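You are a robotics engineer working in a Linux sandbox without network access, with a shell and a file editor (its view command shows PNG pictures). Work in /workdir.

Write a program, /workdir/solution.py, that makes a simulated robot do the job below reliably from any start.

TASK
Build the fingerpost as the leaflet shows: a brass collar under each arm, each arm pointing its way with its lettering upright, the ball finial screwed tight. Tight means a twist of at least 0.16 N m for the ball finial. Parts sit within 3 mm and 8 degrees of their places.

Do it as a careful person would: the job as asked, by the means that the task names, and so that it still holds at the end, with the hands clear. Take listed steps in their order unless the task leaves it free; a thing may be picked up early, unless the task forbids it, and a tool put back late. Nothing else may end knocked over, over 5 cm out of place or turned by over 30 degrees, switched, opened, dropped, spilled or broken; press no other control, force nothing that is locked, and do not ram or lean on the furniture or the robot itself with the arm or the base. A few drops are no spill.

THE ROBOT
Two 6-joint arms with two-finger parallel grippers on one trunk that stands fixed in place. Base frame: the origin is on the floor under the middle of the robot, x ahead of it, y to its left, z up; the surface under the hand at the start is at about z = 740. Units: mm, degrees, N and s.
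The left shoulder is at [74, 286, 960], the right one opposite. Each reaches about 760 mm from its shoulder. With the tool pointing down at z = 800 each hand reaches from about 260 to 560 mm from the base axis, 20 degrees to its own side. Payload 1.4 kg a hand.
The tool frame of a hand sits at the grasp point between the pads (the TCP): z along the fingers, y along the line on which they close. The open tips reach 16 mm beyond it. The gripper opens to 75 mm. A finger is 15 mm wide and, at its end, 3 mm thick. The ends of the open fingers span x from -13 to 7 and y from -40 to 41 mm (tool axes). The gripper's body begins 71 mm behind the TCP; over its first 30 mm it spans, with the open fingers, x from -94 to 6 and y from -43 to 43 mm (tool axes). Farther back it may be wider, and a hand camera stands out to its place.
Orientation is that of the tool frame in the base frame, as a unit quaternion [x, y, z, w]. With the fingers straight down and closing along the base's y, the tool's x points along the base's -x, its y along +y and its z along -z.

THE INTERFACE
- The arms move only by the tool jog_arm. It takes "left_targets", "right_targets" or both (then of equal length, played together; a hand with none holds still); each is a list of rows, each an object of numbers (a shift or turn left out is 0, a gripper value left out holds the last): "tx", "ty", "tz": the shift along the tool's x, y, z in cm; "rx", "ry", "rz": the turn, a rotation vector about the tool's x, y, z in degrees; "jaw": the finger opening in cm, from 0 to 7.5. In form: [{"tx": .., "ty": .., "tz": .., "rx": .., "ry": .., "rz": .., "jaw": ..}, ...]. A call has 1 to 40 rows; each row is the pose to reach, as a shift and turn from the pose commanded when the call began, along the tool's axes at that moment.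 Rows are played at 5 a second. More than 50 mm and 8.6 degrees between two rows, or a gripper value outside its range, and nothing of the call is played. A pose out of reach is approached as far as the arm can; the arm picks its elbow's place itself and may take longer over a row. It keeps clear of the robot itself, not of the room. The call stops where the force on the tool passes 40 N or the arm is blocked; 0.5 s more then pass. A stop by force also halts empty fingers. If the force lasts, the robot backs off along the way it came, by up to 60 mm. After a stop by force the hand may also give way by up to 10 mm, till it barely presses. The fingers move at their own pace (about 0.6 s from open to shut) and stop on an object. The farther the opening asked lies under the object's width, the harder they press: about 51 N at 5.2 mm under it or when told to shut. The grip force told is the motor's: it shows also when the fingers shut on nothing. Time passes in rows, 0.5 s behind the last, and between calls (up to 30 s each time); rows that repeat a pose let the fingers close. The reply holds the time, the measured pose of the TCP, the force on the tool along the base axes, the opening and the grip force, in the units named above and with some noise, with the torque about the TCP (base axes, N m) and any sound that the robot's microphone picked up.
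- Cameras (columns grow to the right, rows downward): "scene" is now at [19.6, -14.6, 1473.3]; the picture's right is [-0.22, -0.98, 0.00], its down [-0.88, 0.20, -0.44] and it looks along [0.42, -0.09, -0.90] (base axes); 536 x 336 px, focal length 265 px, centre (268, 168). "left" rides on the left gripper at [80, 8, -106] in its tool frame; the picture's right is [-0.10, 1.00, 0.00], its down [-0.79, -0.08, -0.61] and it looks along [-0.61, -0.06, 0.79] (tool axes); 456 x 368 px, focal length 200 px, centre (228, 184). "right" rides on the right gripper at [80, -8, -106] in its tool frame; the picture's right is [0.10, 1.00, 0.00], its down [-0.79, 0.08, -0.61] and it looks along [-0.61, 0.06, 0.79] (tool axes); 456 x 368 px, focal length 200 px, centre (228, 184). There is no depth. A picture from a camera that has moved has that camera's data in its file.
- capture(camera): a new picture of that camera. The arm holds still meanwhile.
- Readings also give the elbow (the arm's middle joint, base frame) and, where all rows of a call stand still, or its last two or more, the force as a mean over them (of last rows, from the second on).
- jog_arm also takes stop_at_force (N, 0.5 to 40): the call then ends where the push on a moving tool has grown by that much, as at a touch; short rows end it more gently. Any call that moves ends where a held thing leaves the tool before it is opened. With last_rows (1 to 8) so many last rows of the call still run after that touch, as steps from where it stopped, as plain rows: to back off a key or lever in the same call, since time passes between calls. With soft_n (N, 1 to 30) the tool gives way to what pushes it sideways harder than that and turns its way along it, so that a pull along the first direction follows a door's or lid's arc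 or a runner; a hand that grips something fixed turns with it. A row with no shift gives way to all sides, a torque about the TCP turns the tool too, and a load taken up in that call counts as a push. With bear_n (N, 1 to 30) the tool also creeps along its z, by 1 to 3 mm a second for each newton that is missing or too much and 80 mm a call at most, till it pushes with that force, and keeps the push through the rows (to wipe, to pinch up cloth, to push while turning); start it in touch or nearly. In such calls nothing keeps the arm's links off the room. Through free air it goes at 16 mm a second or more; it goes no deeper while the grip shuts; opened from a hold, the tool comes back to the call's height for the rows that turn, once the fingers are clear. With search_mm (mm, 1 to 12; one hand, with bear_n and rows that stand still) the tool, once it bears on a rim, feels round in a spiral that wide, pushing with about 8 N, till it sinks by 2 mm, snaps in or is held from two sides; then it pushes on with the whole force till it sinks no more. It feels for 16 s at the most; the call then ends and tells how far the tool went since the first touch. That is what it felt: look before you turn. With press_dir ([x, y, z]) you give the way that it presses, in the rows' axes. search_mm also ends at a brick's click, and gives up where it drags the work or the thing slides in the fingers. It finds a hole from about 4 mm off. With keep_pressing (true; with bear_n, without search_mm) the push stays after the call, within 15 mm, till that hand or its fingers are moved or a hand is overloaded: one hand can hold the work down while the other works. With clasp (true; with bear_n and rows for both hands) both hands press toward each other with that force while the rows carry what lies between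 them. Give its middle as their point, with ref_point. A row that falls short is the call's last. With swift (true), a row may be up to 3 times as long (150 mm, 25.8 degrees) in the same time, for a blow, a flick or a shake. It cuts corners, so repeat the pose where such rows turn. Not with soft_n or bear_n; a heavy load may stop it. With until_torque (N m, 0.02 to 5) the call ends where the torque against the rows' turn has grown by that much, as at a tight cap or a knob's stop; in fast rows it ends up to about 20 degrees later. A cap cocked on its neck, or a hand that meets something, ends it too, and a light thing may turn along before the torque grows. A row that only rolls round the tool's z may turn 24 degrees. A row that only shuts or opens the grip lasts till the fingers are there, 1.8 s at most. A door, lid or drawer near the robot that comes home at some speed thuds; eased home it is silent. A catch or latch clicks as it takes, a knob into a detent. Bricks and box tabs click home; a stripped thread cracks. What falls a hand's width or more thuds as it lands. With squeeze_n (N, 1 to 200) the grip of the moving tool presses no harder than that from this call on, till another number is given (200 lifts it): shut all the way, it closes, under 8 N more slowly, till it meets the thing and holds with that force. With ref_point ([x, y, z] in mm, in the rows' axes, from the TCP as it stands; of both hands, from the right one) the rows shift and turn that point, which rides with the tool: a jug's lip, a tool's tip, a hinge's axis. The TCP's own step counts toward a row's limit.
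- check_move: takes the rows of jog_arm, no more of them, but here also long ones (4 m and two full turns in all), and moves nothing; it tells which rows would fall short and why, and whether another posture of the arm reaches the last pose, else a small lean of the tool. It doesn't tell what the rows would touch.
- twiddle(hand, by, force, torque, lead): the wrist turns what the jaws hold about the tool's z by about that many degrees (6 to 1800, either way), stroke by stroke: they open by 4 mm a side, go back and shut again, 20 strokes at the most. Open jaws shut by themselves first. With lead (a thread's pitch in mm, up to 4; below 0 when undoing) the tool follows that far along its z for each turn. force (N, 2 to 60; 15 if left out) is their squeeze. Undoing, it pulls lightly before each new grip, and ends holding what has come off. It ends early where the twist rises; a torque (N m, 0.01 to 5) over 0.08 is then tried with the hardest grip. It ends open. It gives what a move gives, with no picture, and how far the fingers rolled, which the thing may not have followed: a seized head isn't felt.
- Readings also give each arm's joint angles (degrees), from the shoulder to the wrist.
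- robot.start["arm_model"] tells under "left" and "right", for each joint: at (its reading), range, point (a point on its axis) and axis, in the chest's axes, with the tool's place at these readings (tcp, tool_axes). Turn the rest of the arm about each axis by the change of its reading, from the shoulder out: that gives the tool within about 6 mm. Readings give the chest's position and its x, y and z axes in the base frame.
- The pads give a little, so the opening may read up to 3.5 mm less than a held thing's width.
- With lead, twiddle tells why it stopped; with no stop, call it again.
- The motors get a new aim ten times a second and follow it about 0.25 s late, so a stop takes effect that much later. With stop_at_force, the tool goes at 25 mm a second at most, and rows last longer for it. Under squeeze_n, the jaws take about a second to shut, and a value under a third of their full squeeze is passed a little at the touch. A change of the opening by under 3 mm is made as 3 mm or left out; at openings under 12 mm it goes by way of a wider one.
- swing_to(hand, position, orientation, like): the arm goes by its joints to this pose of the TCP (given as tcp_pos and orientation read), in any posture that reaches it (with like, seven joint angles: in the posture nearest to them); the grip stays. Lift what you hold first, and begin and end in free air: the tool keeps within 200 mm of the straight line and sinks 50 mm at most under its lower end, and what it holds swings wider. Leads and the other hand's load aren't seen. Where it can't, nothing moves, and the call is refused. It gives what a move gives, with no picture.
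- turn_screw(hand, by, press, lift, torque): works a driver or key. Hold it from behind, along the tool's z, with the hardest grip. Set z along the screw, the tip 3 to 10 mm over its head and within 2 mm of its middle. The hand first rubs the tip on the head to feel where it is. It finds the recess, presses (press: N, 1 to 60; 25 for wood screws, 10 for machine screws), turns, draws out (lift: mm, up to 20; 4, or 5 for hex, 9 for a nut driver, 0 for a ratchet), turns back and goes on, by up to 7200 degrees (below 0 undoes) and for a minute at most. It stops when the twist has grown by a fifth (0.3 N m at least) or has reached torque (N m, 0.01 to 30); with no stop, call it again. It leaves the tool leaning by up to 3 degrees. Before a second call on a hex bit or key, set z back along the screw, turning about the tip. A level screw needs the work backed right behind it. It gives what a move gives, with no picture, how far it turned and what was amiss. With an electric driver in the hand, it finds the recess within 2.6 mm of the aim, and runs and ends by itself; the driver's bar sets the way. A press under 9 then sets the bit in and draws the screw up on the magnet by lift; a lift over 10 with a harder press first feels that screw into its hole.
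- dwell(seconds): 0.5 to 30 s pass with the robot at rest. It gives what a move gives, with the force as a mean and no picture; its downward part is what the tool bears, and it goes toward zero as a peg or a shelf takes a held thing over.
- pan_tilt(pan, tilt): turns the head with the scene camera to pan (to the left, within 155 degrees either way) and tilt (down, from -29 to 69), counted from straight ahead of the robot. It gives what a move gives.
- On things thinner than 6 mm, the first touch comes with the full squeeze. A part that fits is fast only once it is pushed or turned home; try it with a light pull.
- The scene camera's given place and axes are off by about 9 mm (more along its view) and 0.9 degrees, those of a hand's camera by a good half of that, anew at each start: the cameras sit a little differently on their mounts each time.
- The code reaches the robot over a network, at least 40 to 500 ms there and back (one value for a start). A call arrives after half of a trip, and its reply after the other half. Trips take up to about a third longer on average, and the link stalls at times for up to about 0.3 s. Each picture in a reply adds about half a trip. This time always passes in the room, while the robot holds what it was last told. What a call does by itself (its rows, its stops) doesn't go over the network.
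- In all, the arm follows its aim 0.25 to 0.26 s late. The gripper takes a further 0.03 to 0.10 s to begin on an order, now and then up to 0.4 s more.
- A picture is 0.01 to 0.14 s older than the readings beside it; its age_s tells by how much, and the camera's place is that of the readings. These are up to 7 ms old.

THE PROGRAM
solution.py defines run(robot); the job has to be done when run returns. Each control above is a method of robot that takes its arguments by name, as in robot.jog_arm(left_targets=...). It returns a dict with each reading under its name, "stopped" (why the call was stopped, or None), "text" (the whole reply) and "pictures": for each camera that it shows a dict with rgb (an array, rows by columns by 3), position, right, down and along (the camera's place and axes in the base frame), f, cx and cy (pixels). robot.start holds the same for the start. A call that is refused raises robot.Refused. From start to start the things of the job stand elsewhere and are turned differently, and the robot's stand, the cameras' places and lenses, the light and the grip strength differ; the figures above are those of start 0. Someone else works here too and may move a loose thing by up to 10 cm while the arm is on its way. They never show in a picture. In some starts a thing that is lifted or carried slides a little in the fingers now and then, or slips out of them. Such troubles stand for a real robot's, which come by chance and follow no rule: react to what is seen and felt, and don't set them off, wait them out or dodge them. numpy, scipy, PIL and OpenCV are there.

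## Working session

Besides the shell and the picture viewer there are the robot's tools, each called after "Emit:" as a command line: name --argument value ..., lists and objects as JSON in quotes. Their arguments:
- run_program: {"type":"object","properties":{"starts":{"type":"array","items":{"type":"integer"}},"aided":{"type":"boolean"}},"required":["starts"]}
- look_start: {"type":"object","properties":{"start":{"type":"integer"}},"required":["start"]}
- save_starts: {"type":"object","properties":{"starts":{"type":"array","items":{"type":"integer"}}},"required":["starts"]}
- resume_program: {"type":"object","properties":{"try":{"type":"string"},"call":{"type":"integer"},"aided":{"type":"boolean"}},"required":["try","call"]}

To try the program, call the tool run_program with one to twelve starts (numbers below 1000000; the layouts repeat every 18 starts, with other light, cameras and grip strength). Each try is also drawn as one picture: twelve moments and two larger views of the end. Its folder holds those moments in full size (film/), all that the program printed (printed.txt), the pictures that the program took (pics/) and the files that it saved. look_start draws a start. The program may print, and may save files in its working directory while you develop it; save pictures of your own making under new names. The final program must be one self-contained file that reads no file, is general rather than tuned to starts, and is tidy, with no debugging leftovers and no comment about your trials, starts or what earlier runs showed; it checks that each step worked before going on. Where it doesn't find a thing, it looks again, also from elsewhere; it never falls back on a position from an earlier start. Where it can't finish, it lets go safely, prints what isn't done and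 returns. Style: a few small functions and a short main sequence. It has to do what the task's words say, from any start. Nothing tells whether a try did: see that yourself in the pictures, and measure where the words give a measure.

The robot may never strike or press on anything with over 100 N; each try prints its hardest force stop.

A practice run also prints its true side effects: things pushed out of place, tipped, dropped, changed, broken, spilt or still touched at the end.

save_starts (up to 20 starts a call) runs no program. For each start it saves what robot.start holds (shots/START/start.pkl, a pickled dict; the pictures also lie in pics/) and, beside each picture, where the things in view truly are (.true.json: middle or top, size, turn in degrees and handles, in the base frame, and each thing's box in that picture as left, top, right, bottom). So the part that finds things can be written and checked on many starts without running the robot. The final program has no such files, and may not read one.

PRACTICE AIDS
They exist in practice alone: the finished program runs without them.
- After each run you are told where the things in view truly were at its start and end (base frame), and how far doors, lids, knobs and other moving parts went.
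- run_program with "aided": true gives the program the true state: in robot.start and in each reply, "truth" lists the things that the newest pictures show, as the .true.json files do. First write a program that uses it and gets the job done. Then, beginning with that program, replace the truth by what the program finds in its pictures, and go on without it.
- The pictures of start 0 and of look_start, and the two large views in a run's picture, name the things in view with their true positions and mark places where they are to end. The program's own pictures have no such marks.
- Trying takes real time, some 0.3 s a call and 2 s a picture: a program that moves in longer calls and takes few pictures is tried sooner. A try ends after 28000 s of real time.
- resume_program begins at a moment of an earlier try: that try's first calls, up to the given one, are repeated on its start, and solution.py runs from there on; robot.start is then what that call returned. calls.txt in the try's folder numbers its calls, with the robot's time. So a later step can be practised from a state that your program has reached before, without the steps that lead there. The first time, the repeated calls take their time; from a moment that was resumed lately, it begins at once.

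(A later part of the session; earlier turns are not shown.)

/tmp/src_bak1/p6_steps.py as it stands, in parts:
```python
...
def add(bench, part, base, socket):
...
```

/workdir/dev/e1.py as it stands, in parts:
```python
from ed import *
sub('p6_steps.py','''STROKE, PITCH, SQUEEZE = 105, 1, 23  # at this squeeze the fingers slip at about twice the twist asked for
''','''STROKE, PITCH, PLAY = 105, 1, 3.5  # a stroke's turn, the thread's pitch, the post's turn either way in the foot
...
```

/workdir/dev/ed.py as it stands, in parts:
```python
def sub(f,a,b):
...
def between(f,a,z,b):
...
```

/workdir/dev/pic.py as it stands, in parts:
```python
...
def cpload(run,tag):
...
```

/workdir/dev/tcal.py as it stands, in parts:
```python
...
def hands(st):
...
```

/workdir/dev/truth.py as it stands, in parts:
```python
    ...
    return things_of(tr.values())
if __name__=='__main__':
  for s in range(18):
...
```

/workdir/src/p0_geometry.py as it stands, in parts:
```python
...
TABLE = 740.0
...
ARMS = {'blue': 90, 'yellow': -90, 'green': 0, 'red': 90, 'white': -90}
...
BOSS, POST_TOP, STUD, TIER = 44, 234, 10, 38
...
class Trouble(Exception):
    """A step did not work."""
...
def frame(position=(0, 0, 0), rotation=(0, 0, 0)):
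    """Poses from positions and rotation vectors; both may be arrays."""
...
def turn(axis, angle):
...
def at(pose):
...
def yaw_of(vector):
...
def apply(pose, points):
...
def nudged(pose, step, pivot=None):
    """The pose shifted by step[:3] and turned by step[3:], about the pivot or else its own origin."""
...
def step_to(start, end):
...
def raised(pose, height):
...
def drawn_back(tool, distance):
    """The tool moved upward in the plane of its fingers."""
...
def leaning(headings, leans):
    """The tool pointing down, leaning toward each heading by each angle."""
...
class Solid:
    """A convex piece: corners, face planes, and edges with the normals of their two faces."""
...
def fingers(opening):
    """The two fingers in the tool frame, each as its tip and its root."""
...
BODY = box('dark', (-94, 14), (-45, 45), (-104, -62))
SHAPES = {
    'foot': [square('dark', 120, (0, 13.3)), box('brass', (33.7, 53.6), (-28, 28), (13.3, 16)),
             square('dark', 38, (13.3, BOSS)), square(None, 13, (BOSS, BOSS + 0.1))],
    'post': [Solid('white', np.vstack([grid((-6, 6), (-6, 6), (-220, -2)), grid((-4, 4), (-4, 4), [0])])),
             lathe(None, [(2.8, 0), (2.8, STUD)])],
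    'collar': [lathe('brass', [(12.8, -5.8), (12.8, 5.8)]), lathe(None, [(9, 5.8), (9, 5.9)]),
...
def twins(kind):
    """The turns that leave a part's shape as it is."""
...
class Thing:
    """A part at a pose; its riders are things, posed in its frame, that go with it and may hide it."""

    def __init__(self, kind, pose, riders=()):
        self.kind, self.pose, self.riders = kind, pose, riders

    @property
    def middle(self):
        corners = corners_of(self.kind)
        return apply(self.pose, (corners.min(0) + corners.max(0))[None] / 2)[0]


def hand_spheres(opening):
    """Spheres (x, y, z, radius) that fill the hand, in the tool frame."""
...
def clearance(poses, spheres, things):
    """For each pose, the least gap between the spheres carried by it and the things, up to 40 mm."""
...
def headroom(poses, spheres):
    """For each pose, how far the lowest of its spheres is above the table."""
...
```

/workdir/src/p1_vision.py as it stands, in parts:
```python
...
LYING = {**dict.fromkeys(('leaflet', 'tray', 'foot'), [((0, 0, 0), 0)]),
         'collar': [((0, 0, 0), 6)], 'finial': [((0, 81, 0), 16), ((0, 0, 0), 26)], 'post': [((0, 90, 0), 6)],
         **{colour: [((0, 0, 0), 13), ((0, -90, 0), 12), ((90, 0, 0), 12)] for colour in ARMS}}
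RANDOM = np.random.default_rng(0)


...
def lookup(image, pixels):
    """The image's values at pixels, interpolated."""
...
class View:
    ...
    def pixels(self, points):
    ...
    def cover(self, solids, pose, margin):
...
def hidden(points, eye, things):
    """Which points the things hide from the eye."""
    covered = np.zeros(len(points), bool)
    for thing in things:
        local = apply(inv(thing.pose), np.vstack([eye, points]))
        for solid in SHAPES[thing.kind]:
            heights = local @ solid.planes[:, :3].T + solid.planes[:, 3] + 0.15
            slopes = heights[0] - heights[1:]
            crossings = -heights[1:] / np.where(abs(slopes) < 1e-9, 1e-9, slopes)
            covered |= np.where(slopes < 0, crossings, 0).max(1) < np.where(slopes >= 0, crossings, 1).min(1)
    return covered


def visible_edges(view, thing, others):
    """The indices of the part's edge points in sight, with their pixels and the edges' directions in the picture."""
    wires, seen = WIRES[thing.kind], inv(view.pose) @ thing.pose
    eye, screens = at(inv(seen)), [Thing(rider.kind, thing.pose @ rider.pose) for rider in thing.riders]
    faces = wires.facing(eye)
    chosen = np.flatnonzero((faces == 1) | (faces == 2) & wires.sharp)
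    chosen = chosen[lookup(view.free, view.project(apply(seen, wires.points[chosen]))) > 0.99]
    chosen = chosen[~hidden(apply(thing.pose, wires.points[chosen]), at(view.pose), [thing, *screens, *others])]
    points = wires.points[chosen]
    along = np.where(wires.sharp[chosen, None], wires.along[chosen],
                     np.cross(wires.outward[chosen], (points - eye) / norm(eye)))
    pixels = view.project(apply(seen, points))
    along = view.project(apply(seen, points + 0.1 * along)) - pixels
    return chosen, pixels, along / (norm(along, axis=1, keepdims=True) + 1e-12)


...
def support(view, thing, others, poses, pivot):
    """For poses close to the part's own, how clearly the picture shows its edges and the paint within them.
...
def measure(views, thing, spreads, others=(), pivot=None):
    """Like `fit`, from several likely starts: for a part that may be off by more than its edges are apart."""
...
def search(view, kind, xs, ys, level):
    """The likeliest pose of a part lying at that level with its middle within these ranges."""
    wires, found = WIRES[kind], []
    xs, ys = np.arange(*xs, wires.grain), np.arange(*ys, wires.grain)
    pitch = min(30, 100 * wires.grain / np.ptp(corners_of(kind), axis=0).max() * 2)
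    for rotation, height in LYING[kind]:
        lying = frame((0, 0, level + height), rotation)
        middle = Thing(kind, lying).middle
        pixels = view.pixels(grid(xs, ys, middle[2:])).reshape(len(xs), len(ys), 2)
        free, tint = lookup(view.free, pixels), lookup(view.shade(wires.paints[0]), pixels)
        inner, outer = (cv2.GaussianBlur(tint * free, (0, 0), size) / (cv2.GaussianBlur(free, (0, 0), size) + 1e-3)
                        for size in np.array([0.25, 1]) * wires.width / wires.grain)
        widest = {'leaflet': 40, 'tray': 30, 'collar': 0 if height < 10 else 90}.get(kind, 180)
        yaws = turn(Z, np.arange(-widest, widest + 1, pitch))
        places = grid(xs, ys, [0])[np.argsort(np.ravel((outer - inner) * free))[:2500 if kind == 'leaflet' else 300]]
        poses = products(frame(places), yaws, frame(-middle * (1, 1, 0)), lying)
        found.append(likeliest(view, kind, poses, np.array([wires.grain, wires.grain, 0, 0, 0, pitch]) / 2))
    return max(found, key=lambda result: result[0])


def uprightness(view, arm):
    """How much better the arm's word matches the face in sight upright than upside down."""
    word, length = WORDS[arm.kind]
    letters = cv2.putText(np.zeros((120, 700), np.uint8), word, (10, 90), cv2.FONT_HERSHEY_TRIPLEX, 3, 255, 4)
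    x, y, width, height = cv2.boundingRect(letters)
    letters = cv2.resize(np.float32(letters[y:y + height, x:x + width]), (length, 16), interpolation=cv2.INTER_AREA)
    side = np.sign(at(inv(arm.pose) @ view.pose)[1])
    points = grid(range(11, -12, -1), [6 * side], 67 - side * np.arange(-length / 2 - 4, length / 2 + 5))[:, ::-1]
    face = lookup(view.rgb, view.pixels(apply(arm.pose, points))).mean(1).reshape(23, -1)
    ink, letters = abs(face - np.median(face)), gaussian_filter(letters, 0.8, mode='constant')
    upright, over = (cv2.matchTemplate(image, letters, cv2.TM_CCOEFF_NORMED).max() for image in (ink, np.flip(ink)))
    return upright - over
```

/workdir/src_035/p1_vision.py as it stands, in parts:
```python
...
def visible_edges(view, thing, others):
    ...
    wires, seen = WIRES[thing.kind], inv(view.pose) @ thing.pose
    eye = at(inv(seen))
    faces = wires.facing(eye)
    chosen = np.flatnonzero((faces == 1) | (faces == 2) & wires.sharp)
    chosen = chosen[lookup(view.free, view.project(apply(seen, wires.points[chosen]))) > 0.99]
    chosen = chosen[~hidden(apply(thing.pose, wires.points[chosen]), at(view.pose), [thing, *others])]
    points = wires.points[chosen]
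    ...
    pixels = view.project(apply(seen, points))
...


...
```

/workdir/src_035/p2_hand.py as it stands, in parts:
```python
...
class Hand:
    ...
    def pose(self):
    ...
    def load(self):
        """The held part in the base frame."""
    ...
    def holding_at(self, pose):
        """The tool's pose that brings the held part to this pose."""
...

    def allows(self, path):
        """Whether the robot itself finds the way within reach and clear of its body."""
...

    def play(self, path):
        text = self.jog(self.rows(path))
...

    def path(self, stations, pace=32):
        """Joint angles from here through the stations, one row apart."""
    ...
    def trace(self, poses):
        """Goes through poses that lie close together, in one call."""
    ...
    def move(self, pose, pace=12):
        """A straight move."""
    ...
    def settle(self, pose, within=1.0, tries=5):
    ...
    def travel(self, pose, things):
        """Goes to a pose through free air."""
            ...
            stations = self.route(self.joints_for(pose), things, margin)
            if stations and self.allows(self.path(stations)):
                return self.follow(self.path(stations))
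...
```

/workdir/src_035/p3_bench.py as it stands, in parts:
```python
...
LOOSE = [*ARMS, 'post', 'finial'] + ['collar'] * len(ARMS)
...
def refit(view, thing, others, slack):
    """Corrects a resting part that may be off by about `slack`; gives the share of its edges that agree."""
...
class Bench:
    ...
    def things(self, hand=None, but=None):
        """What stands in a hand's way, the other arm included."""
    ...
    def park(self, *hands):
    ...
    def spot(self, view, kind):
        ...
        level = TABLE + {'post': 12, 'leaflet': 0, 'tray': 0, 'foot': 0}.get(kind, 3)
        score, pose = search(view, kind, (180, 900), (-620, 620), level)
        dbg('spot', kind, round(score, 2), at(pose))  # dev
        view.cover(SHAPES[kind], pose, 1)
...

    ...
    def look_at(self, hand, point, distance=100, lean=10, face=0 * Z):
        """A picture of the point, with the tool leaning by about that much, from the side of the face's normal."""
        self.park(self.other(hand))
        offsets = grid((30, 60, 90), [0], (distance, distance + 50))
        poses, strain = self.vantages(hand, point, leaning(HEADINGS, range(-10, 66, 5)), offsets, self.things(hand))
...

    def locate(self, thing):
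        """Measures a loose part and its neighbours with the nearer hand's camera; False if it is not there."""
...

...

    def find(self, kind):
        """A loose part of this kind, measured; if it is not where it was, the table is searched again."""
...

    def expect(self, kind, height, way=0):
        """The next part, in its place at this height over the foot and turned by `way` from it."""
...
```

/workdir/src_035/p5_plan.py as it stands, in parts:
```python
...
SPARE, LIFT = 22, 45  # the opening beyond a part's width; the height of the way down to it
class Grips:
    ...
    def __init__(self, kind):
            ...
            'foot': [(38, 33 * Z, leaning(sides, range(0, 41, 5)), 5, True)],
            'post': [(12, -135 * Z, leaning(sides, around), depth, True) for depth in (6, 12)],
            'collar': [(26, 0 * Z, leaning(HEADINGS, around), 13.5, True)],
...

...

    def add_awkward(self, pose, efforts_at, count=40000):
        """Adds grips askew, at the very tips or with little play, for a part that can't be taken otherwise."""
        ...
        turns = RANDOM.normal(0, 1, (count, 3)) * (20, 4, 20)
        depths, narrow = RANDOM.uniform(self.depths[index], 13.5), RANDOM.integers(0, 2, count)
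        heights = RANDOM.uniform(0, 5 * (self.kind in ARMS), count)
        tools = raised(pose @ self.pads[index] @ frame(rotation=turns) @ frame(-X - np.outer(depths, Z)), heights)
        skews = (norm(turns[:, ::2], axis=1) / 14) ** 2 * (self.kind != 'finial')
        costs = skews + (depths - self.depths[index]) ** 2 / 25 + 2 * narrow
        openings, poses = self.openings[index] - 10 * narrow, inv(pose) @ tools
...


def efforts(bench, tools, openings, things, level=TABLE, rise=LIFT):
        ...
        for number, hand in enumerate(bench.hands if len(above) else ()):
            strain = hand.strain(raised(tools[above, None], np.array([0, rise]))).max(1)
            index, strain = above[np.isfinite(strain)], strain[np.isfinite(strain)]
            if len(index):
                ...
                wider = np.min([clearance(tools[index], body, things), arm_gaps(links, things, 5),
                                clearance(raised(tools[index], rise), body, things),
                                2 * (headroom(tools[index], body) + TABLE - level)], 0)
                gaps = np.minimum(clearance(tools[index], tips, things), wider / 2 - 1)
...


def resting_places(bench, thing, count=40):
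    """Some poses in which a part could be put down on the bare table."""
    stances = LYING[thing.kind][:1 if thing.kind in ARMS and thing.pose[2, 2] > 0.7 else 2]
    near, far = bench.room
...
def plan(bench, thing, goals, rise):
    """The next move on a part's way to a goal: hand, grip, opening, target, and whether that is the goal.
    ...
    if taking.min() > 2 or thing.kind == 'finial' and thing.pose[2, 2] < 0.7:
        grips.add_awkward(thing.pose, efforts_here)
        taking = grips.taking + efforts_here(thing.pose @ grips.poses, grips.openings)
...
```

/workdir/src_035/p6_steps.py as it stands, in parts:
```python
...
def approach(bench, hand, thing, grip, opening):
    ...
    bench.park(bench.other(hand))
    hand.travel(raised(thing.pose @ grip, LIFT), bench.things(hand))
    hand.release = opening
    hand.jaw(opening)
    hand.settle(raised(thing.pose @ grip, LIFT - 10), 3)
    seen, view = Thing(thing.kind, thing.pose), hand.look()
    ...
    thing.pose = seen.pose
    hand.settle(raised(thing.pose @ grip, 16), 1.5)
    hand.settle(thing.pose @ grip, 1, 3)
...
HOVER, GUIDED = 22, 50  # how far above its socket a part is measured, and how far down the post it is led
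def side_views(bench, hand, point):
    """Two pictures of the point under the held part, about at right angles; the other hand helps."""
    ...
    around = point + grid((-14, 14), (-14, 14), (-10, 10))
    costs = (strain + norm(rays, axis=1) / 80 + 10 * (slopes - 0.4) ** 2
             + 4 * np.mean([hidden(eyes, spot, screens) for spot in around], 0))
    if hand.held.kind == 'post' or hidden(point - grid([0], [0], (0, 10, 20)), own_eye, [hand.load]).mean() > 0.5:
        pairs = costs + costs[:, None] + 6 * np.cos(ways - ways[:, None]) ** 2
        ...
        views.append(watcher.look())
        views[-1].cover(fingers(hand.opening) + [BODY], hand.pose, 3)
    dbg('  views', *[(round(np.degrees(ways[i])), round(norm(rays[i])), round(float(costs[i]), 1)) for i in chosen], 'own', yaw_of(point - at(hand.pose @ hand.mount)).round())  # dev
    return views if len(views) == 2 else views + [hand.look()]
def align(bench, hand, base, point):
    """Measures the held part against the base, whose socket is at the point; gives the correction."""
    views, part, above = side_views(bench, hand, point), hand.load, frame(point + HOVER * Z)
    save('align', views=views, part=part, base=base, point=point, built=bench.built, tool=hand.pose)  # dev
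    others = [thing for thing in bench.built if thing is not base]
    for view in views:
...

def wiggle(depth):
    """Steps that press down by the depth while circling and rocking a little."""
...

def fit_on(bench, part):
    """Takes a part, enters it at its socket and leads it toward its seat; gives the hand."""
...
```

```bash
cd /workdir/dev; export OMP_NUM_THREADS=1; python - <<'E'
from ed import *
# riders as solids
sub('p0_geometry.py','''    """A part at a pose; its riders are things, posed in its frame, that go with it and may hide it."""

    def __init__(self, kind, pose, riders=()):
        self.kind, self.pose, self.riders = kind, pose, riders
''','''    """A part at a pose; its riders are solids in its frame that may hide it, such as fingers."""

    def __init__(self, kind, pose, riders=()):
        self.kind, self.pose, self.riders = kind, pose, riders
''')
sub('p1_vision.py','''        for solid in SHAPES[thing.kind]:
            heights''','''        for solid in (*SHAPES[thing.kind], *thing.riders):
            heights''')
sub('p1_vision.py','''    eye, screens = at(inv(seen)), [Thing(rider.kind, thing.pose @ rider.pose) for rider in thing.riders]
''','''    eye = at(inv(seen))
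''')
sub('p1_vision.py','[thing, *screens, *others]','[thing, *others]')
sub('p1_vision.py','''         'collar': [((0, 0, 0), 6)], 'finial': [((0, 81, 0), 16), ((0, 0, 0), 26)], 'post': [((0, 90, 0), 6)],
         **{colour: [((0, 0, 0), 13), ((0, -90, 0), 12), ((90, 0, 0), 12)] for colour in ARMS}}''',
'''         'post': [((0, 90, 0), 6)],
         'collar': [((0, 0, 0), 6), ((90, 0, 0), 13)],
         'finial': [((0, 81, 0), 16), ((0, 0, 0), 26)],
         **dict.fromkeys(ARMS, [((0, 0, 0), 13), ((0, -90, 0), 12), ((90, 2.1, -2.1), 12.5)])}''')
sub('p1_vision.py','''    """The likeliest pose of a part lying at that level with its middle within these ranges."""''','''    """For each way to lie at that level with its middle within these ranges: the part's likeness and best pose."""''')
sub('p1_vision.py','''    return max(found, key=lambda result: result[0])
''','''    return found
''')
sub('p1_vision.py','''def uprightness(''','''def post_end(view, post):
    """Measures the post at the end that its pose takes for the plain one; gives how much a stud shows there."""
    end = at(post.pose @ frame(-220 * Z))
    measure([view], post, [3, 3, 0.5, 0.5, 0.5, 1], pivot=end)
    slid = post.pose @ frame(np.outer(np.arange(-20, 20, 0.5), Z))
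    post.pose = slid[support(view, post, (), slid, end).argmax()]
    across = np.cross(post.pose[:3, 2], end - at(view.pose))
    beyond = apply(post.pose, np.outer(range(-228, -222), Z)) + np.outer(range(-4, 5, 2), across / norm(across))[:, None]
    return abs(np.diff(lookup(np.log(view.rgb + 0.05), view.pixels(beyond)), 2, axis=0)).mean()


def uprightness(''')
# hand
between('p2_hand.py','    def allows(','    def play(','')
sub('p2_hand.py','if stations and self.allows(self.path(stations)):','if stations:')
# bench
sub('p3_bench.py','''        score, pose = search(view, kind, (180, 900), (-620, 620), level)
''','''        score, pose = max(search(view, kind, (180, 900), (-620, 620), level), key=lambda result: result[0])
''')
sub('p3_bench.py','(distance, distance + 50))','distance + np.array([0, 50, 110, 180]))')
between('p3_bench.py','    def locate(','    def find(','''    def rivals(self, view, thing):
        """The ways in which the part may lie in the picture, near its last place or else farther off."""
        middle, level = thing.middle, self.level(thing.middle)
        level += 8 * (thing.kind == 'post' and level > TABLE)
        for reach in (30, 130):
            found = search(view, thing.kind, middle[0] + (-reach, reach), middle[1] + (-reach, reach), level)
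            found = [(score, Thing(thing.kind, pose)) for score, pose in found if score > 0.25]
            found = [(score + refit(view, part, self.built, 3), part) for score, part in found]
            for merit, part in found: dbg('locate', thing.kind, reach, round(merit, 2), part.pose[2, :3].round(1), error=part)  # dev
            if any(merit > 1.05 for merit, _ in found):
                return sorted(found, key=lambda rival: -rival[0])
            for other in self.loose:
                if other is not thing and other.kind in LOOSE:
                    view.cover(SHAPES[other.kind], other.pose, 4)
        return []

    def confirm(self, hand, first, rivals):
        """Chooses among rivals by a look from another side; if none holds, the part may lie askew on something."""
        merits, parts = zip(*rivals)
        kind, middle = parts[0].kind, parts[0].middle
        ray, across = at(first.pose) - middle, np.cross(Z, parts[0].pose[:3, 2 * (kind == 'post')])
        view = self.look_at(hand, middle, 150 if kind == 'post' else 90, 20, -across * np.sign(across @ ray))
        seen = [Thing(kind, part.pose) for part in parts]
        shares = [measure([view], part, [3, 3, 1, 1, 1, 2], self.built, part.middle) for part in seen]
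        best = np.argmax(np.add(merits, shares))
        dbg('  confirm', np.round(shares, 2).tolist(), seen[best].middle - parts[best].middle, error=seen[best], view=view)  # dev
        if shares[best] > 0.62 and norm(seen[best].middle - parts[best].middle) < 10:
            return parts[best]
        askew = [Thing(kind, frame(lift * ray / ray[2]) @ part.pose) for part in parts for lift in (0, 8, 16)]
        shares = [measure([first, view], part, [4, 4, 5, 8, 8, 4], self.built, part.middle) for part in askew]
        dbg('  askew', np.round(shares, 2).tolist(), error=askew[np.argmax(shares)])  # dev
        return askew[np.argmax(shares)] if max(shares) > 0.5 else None

    def locate(self, thing):
        """Measures a loose part and its neighbours with the nearer hand's camera; False if it is not there."""
        hand = self.hands[int(thing.middle[1] > 0)]
        view = self.look_at(hand, thing.middle, 170 if thing.kind == 'post' else 100)
        whole = view.free.copy()
        rivals = self.rivals(view, thing)
        found = rivals and (rivals[0][1] if thing.kind == 'foot' else self.confirm(hand, view, rivals))
        if not found:
            return False
        thing.pose, view.free = found.pose, whole
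        for other in self.fixed + self.loose:
            if other is not thing and clearance(frame([thing.middle]), np.array([(0, 0, 0, 50)]), [other])[0] < 40:
                share = refit(view, other, [thing, *self.built], 8)
                dbg('  beside', other.kind, round(share, 2), error=other)  # dev
        if thing.kind == 'post':
            self.find_stud(hand, thing)
        elif thing.kind in ARMS:
            self.read(hand, thing)
        return True

    def read(self, hand, arm):
        """Looks at an arm's lettering, if need be on both faces, to tell which way up the arm is."""
        nearer = arm.pose[:3, 1] * np.sign(arm.pose[:3, 1] @ (at(hand.shoulder) - arm.middle))
        for face in (nearer, -nearer):
            view, seen = self.look_at(hand, arm.middle, 80, 30, face), Thing(arm.kind, arm.pose)
            share = measure([view], seen, [3.5, 3.5, 2, 1, 1, 2], self.built, arm.middle)
            upright = uprightness(view, seen)
            dbg('  read', arm.kind, round(share, 2), '%.2f' % upright, error=seen, view=view)  # dev
            if share > 0.4 and abs(upright) > 0.15:
                arm.pose = arm.pose @ turn(X, 0 if upright > 0 else 180)
                return
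        raise Trouble(f'the lettering of the {arm.kind} arm cannot be read')

    def find_stud(self, hand, post):
        """Looks at each end of the lying post to tell where it is and whether it has the stud."""
        flip = frame(-220 * Z, 180 * Y)
        ways = [Thing('post', post.pose @ flip), Thing('post', post.pose)]
        studs = [post_end(self.look_at(hand, at(way.pose @ flip), 70, 0), way) for way in ways]
        if max(studs) < max(2 * min(studs), 0.1):
            dbg('  stud', studs)  # dev
            raise Trouble('the stud of the post is not seen')
        plain, studded = (ways[index].pose for index in np.argsort(studs))
        post.pose = nudged(plain, step_to(plain, studded @ flip) / 2)
        dbg('  stud', np.round(studs, 2).tolist(), step_to(plain, studded @ flip), error=post)  # dev
        if self.level(post.middle) > TABLE and not any(thing.kind == 'rests' for thing in self.fixed):
            self.fixed.append(Thing('rests', frame(post.middle - 18 * Z, yaw_of(post.pose[:3, 2]) * Z)))

''')
# plan
sub('p5_plan.py','''            'post': [(12, -135 * Z, leaning(sides, around), depth, True) for depth in (6, 12)],''',
'''            'post': [(12, -place * Z, leaning(sides, around), depth, place == 135)
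                     for place in (135, 95) for depth in (6, 12)],''')
between('p5_plan.py','    def add_awkward(','        depths, narrow','''    def add_awkward(self, hands, pose, efforts_at, count=40000):
        """Adds grips askew, at the very tips or with little play, for a part that can't be taken otherwise."""
        index = RANDOM.choice(np.flatnonzero((pose @ self.poses)[:, 2, 2] < -0.45), count)
        turns = RANDOM.normal(0, 1, (count, 3)) * (20, 4, 20)
        tools = pose @ self.pads[index] @ frame(rotation=turns) @ frame(-X - 13.5 * Z)
        hopeful = np.isfinite([hand.strain(tools) for hand in hands]).any(0) & (headroom(tools, hand_spheres(30)) > -8)
        if not hopeful.any():
            return
        hopeful = RANDOM.choice(np.flatnonzero(hopeful), count)
        index, turns = index[hopeful], turns[hopeful] + RANDOM.normal(0, 1, (count, 3)) * (3, 1, 3)
''')
sub('p5_plan.py','''RANDOM.uniform(0, 5 * (self.kind in ARMS), count)''','''RANDOM.uniform(0, 5 if self.kind in ARMS else 2, count)''')
sub('p5_plan.py','costs = skews + (depths - self.depths[index]) ** 2 / 25 + 2 * narrow','costs = skews + (depths - self.depths[index]) ** 2 / 25 + heights / 4 + 2 * narrow')
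sub('p5_plan.py','grips.add_awkward(thing.pose, efforts_here)','grips.add_awkward(bench.hands, thing.pose, efforts_here)')
sub('p5_plan.py','''            strain = hand.strain(raised(tools[above, None], np.array([0, rise]))).max(1)
''','''            way = np.array([tools[above], raised(tools[above], rise), drawn_back(tools[above], rise)])
            strain = hand.strain(way).max(0)
''')
sub('p5_plan.py','''                                clearance(raised(tools[index], rise), body, things),
''','''                                clearance(drawn_back(tools[index], rise), body, things),
''')
sub('p5_plan.py','''    stances = LYING[thing.kind][:1 if thing.kind in ARMS and thing.pose[2, 2] > 0.7 else 2]''',
'''    stances = LYING[thing.kind][:1 if thing.kind == 'collar' or thing.pose[2, 2] > 0.7 else 2]''')
# steps
sub('p6_steps.py','hand.travel(raised(thing.pose @ grip, LIFT), bench.things(hand))','hand.travel(drawn_back(thing.pose @ grip, LIFT), bench.things(hand))')
sub('p6_steps.py','hand.settle(raised(thing.pose @ grip, LIFT - 10), 3)','hand.settle(drawn_back(thing.pose @ grip, LIFT - 10), 3)')
sub('p6_steps.py','hand.settle(raised(thing.pose @ grip, 16), 1.5)','hand.settle(drawn_back(thing.pose @ grip, 20), 1.5)')
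sub('p6_steps.py','''    costs = (strain + norm(rays, axis=1) / 80 + 10 * (slopes - 0.4) ** 2
             + 4 * np.mean([hidden(eyes, spot, screens) for spot in around], 0))
''','''    tips = apply(inv(poses @ watcher.mount), 2 * hand.load.middle[None] - at(hand.load.pose))[:, 0]
    costs = (strain + norm(rays, axis=1) / 80 + 10 * (slopes - 0.4) ** 2
             + 4 * np.mean([hidden(eyes, spot, screens) for spot in around], 0)
             + 3 * np.any(abs(tips[:, :2]) > (0.95, 0.78) * tips[:, 2:], axis=1))
''')
sub('p6_steps.py','''        views[-1].cover(fingers(hand.opening) + [BODY], hand.pose, 3)
''','')
sub('p6_steps.py','''    views, part, above = side_views(bench, hand, point), hand.load, frame(point + HOVER * Z)
''','''    views, part, above = side_views(bench, hand, point), hand.load, frame(point + HOVER * Z)
    part.riders = [Solid(None, apply(inv(hand.held.pose), solid.corners)) for solid in fingers(hand.opening) + [BODY]]
''')
between('p6_steps.py','def wiggle(','def fit_on(','''def wiggle(depth, radius):
    """Steps that press down by the depth while circling and rocking a little."""
    phases = np.linspace(0, 4 * np.pi, 13)[1:]
    east, north = np.sin(phases / 4) * [np.cos(phases), np.sin(phases)]
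    return np.c_[radius * east, radius * north, -np.minimum(2 * phases, depth), 0 * east, 0 * east, 3 * north]


def enter(bench, hand, base, socket, rim):
    """Lowers the held part until it has sunk past the pose in which it would rest on the socket's rim."""
    kind = hand.held.kind
    hover = 12 if kind == 'finial' else HOVER  # a finial that has caught lifts the post with it
    hand.travel(hand.holding_at(raised(rim, HOVER + 8)), bench.things(hand))
    presses = 0
    for attempt in range(7):
        hand.settle(hand.holding_at(raised(rim, hover)), 1.5, 3)
        step = align(bench, hand, base, socket)
        if attempt < 2 and max(norm(step[:3]) / 7, norm(step[3:]) / 4) > 1:
            continue
        aim = hand.holding_at(nudged(rim, RANDOM.normal(0, 0.3 * presses, 6) * (1, 1, 0, 0, 0, 2)))
        for height in (17, 13, 10, 7, 4, 2, 0):
            if height < hover:
                hand.move(raised(aim, height))
        dbg('  at rim', step_to(rim, hand.load.pose), hand.force)  # dev
        hand.source = None if kind == 'finial' else hand.source
        hand.trace(nudged(hand.pose, wiggle(10, min(2 + presses, 4)), socket))
        dbg('  pressed', step_to(rim, hand.load.pose), hand.force)  # dev
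        if at(rim)[2] - at(hand.load.pose)[2] > (1.8 - 0.4 * presses if kind == 'finial' else 4):
            hand.source = None
            return bench.park(bench.other(hand))
        presses, bench.retrying = presses + 1, True
        hover = 9 if kind == 'post' else hover
        hand.trace(raised(hand.pose, np.linspace(0, hover + 4, 4)[1:]))
    raise Trouble(f'the {kind} part does not go on')


''')
E
grep -n "cached_property\|def cover" ../src/*.py; cat t2.py 2>/dev/null | head -30; ls
```

```text
../src/p0_geometry.py:6:from functools import cached_property
../src/p1_vision.py:57:    @cached_property
../src/p1_vision.py:72:    def cover(self, solids, pose, margin):
from pic import *
from p2_hand import *
import sys
FOREARM=np.array([(0.2*z,0,z,42) for z in np.linspace(-240,0,7)]+[(0,0,-FORE,48)])
WR=np.array([(-72,0,0,42),(-60,0,-35,40),(-25,0,-74,42),(0,0,-37,40),(0,0,-95,36)])
def spheres_of(h,j):
    L=h.links(j); out=[]
    for pose,s in ((L[3],WR),(L[2],FOREARM)):
        out.append(np.c_[apply(pose,s[:,:3]),s[:,3]])
    return np.vstack(out),L
class R: pass
ims=[]
for s in (16,0,3,7):
    r=R(); r.start=pickle.load(open(f'/workdir/shots/{s}/start.pkl','rb'))
    p=r.start['pictures']['scene']; v=View(p,camera_pose(p),p); k=2
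    im=cv2.resize((255*v.rgb[...,::-1]**.6).astype('u1'),None,fx=k,fy=k,interpolation=cv2.INTER_CUBIC)
    for n in ('left','right'):
        h=Hand(r,n); S,L=spheres_of(h,h.joints)
        for x in S[S[:,3]>9]:
            c=apply(inv(v.pose),x[None,:3])[0]; u=(v.project(c)+.5)*k
            cv2.circle(im,tuple(int(a) for a in u),int(k*v.focal*x[3]/c[2]),(0,255,0),1)
    ims.append(im[:300])
sheet(ims,1)
__pycache__
aid.py
base.py
build.py
cal.pkl
cal1.py
cal2.pkl
cal2.py
cal3.py
cal4.py
ctx.sh
data.py
dims.py
e1.py
ed.py
faces.pkl
final.py
harness.py
lay.py
lin.pkl
lin.py
m0.png
m1.png
m2.py
m3.py
mont.py
o0.txt
o1.txt
o2.txt
o3.txt
o4.txt
o5.txt
obs.pkl
obs.py
pic.py
res.pkl
scenecams.pkl
show.py
src_old
t.py
t1.py
t10.py
t11.py
t12.py
t13.py
t14.py
t15.py
t16.py
t17.py
t18.py
t19.py
t2.py
t20.py
t3.py
t4.py
t5.py
t6.py
t7.py
t8.py
t9.py
tcal.py
tcal2.py
tplan.py
troute.py
truth.py
tscene.py
tviews.py
v.png
v2.png
v3.png
va.py
vis0.py
```

```bash
cd /workdir/dev; export OMP_NUM_THREADS=1; python - <<'E'
from ed import *
sub('p5_plan.py','''    stances = LYING[thing.kind][:1 if thing.kind == 'collar' or thing.pose[2, 2] > 0.7 else 2]''',
'''    stances = LYING[thing.kind][:1 if thing.kind == 'collar' or thing.kind in ARMS and thing.pose[2, 2] > 0.7 else 2]''')
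sub('p3_bench.py','''            for other in self.loose:
                if other is not thing and other.kind in LOOSE:
                    view.cover''','''            for other in self.things(but=thing):
                if other.kind in LOOSE:
                    view.cover''')
E
echo "Thing.riders=()" >> truth.py; sed -i 's/^if __name__/Thing.riders=()\nif __name__/; $d' truth.py
cat > t16.py <<'E'
from pic import *
import builtins,time; builtins.dbg=print
from p7_main import *
b=cpload('035_start9',2); t=[x for x in b.loose if x.kind=='finial'][0]
fin=b.expect('finial',POST_TOP+26.5)
for p,yaw in (((779,-312),30),((779,-312),120),((779,-312),210),((779,-312),300),((790,-300),0),((660,-219),-169)):
    t.pose=frame((*p,756))@turn(Z,yaw)@turn(Y,81); t0=time.time()
    try:
        h,g,o,tg,fin_=plan(b,t,raised(fin.pose,8)@twins('finial'),35); print('   ',at(inv(g)),(t.pose@g)[2,:3].round(2).tolist(),time.time()-t0)
    except Trouble as e: print(e)
E
python t16.py
```

```text
plan finial hand 0 cost 23.7 take 4.7/2.0 w 54 stage [ 517.2 -138.6  756. ] q [ -5.  84.  19.  23. -26. -49.] [ 14.  40. 116. -30. -25. -48.]
    [ 2.   0.6 13.2] [-0.71, -0.44, -0.55] 9.729339361190796
plan finial hand 0 cost 11.0 take 4.3/2.0 w 54 stage [ 513.9 -162.3  766. ] q [ 3. 83. 21. 21. 27. 52.] [ -0.  49.  86.  28. -34.  90.]
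    [ 2.1 -0.7 13.1] [-0.72, 0.43, -0.55] 8.766664505004883
plan finial hand 0 cost 11.4 take 4.7/2.2 w 54 stage [ 493.9 -182.3  766. ] q [ -2.  81.  24.  20. -11. -41.] [ -1.  61.  57.  70. -28.  71.]
    [ 2.3  0.9 13.8] [-0.66, -0.46, -0.59] 9.671864748001099
plan finial hand 0 cost 18.8 take 4.7/2.2 w 54 stage [ 537.9 -145.3  756. ] q [-1. 82. 22. 22. 10. 43.] [ 16.  40. 111. -27.   4.  39.]
    [ 2.  -0.7 13.6] [-0.66, 0.45, -0.6] 8.749801397323608
plan finial hand 0 cost 21.9 take 7.7/4.5 w 44 stage [ 498.4 -140.4  756. ] q [-3. 84. 21. 16. -2. 44.] [ 13.  40. 122. -40.  -8.  41.]
    [ 2.  -1.  14.2] [-0.6, 0.58, -0.55] 7.74896240234375
plan finial hand 0 cost 6.3 take 0.3/0.1 w 54 stage [ 473.9 -142.3  766. ] q [ 5. 59. 60. 16. -8.  2.] [  2.  56.  74.  53. -38.  82.]
    [ 1.2 -0.   6.6] [-0.66, 0.11, -0.74] 10.820704221725464
```

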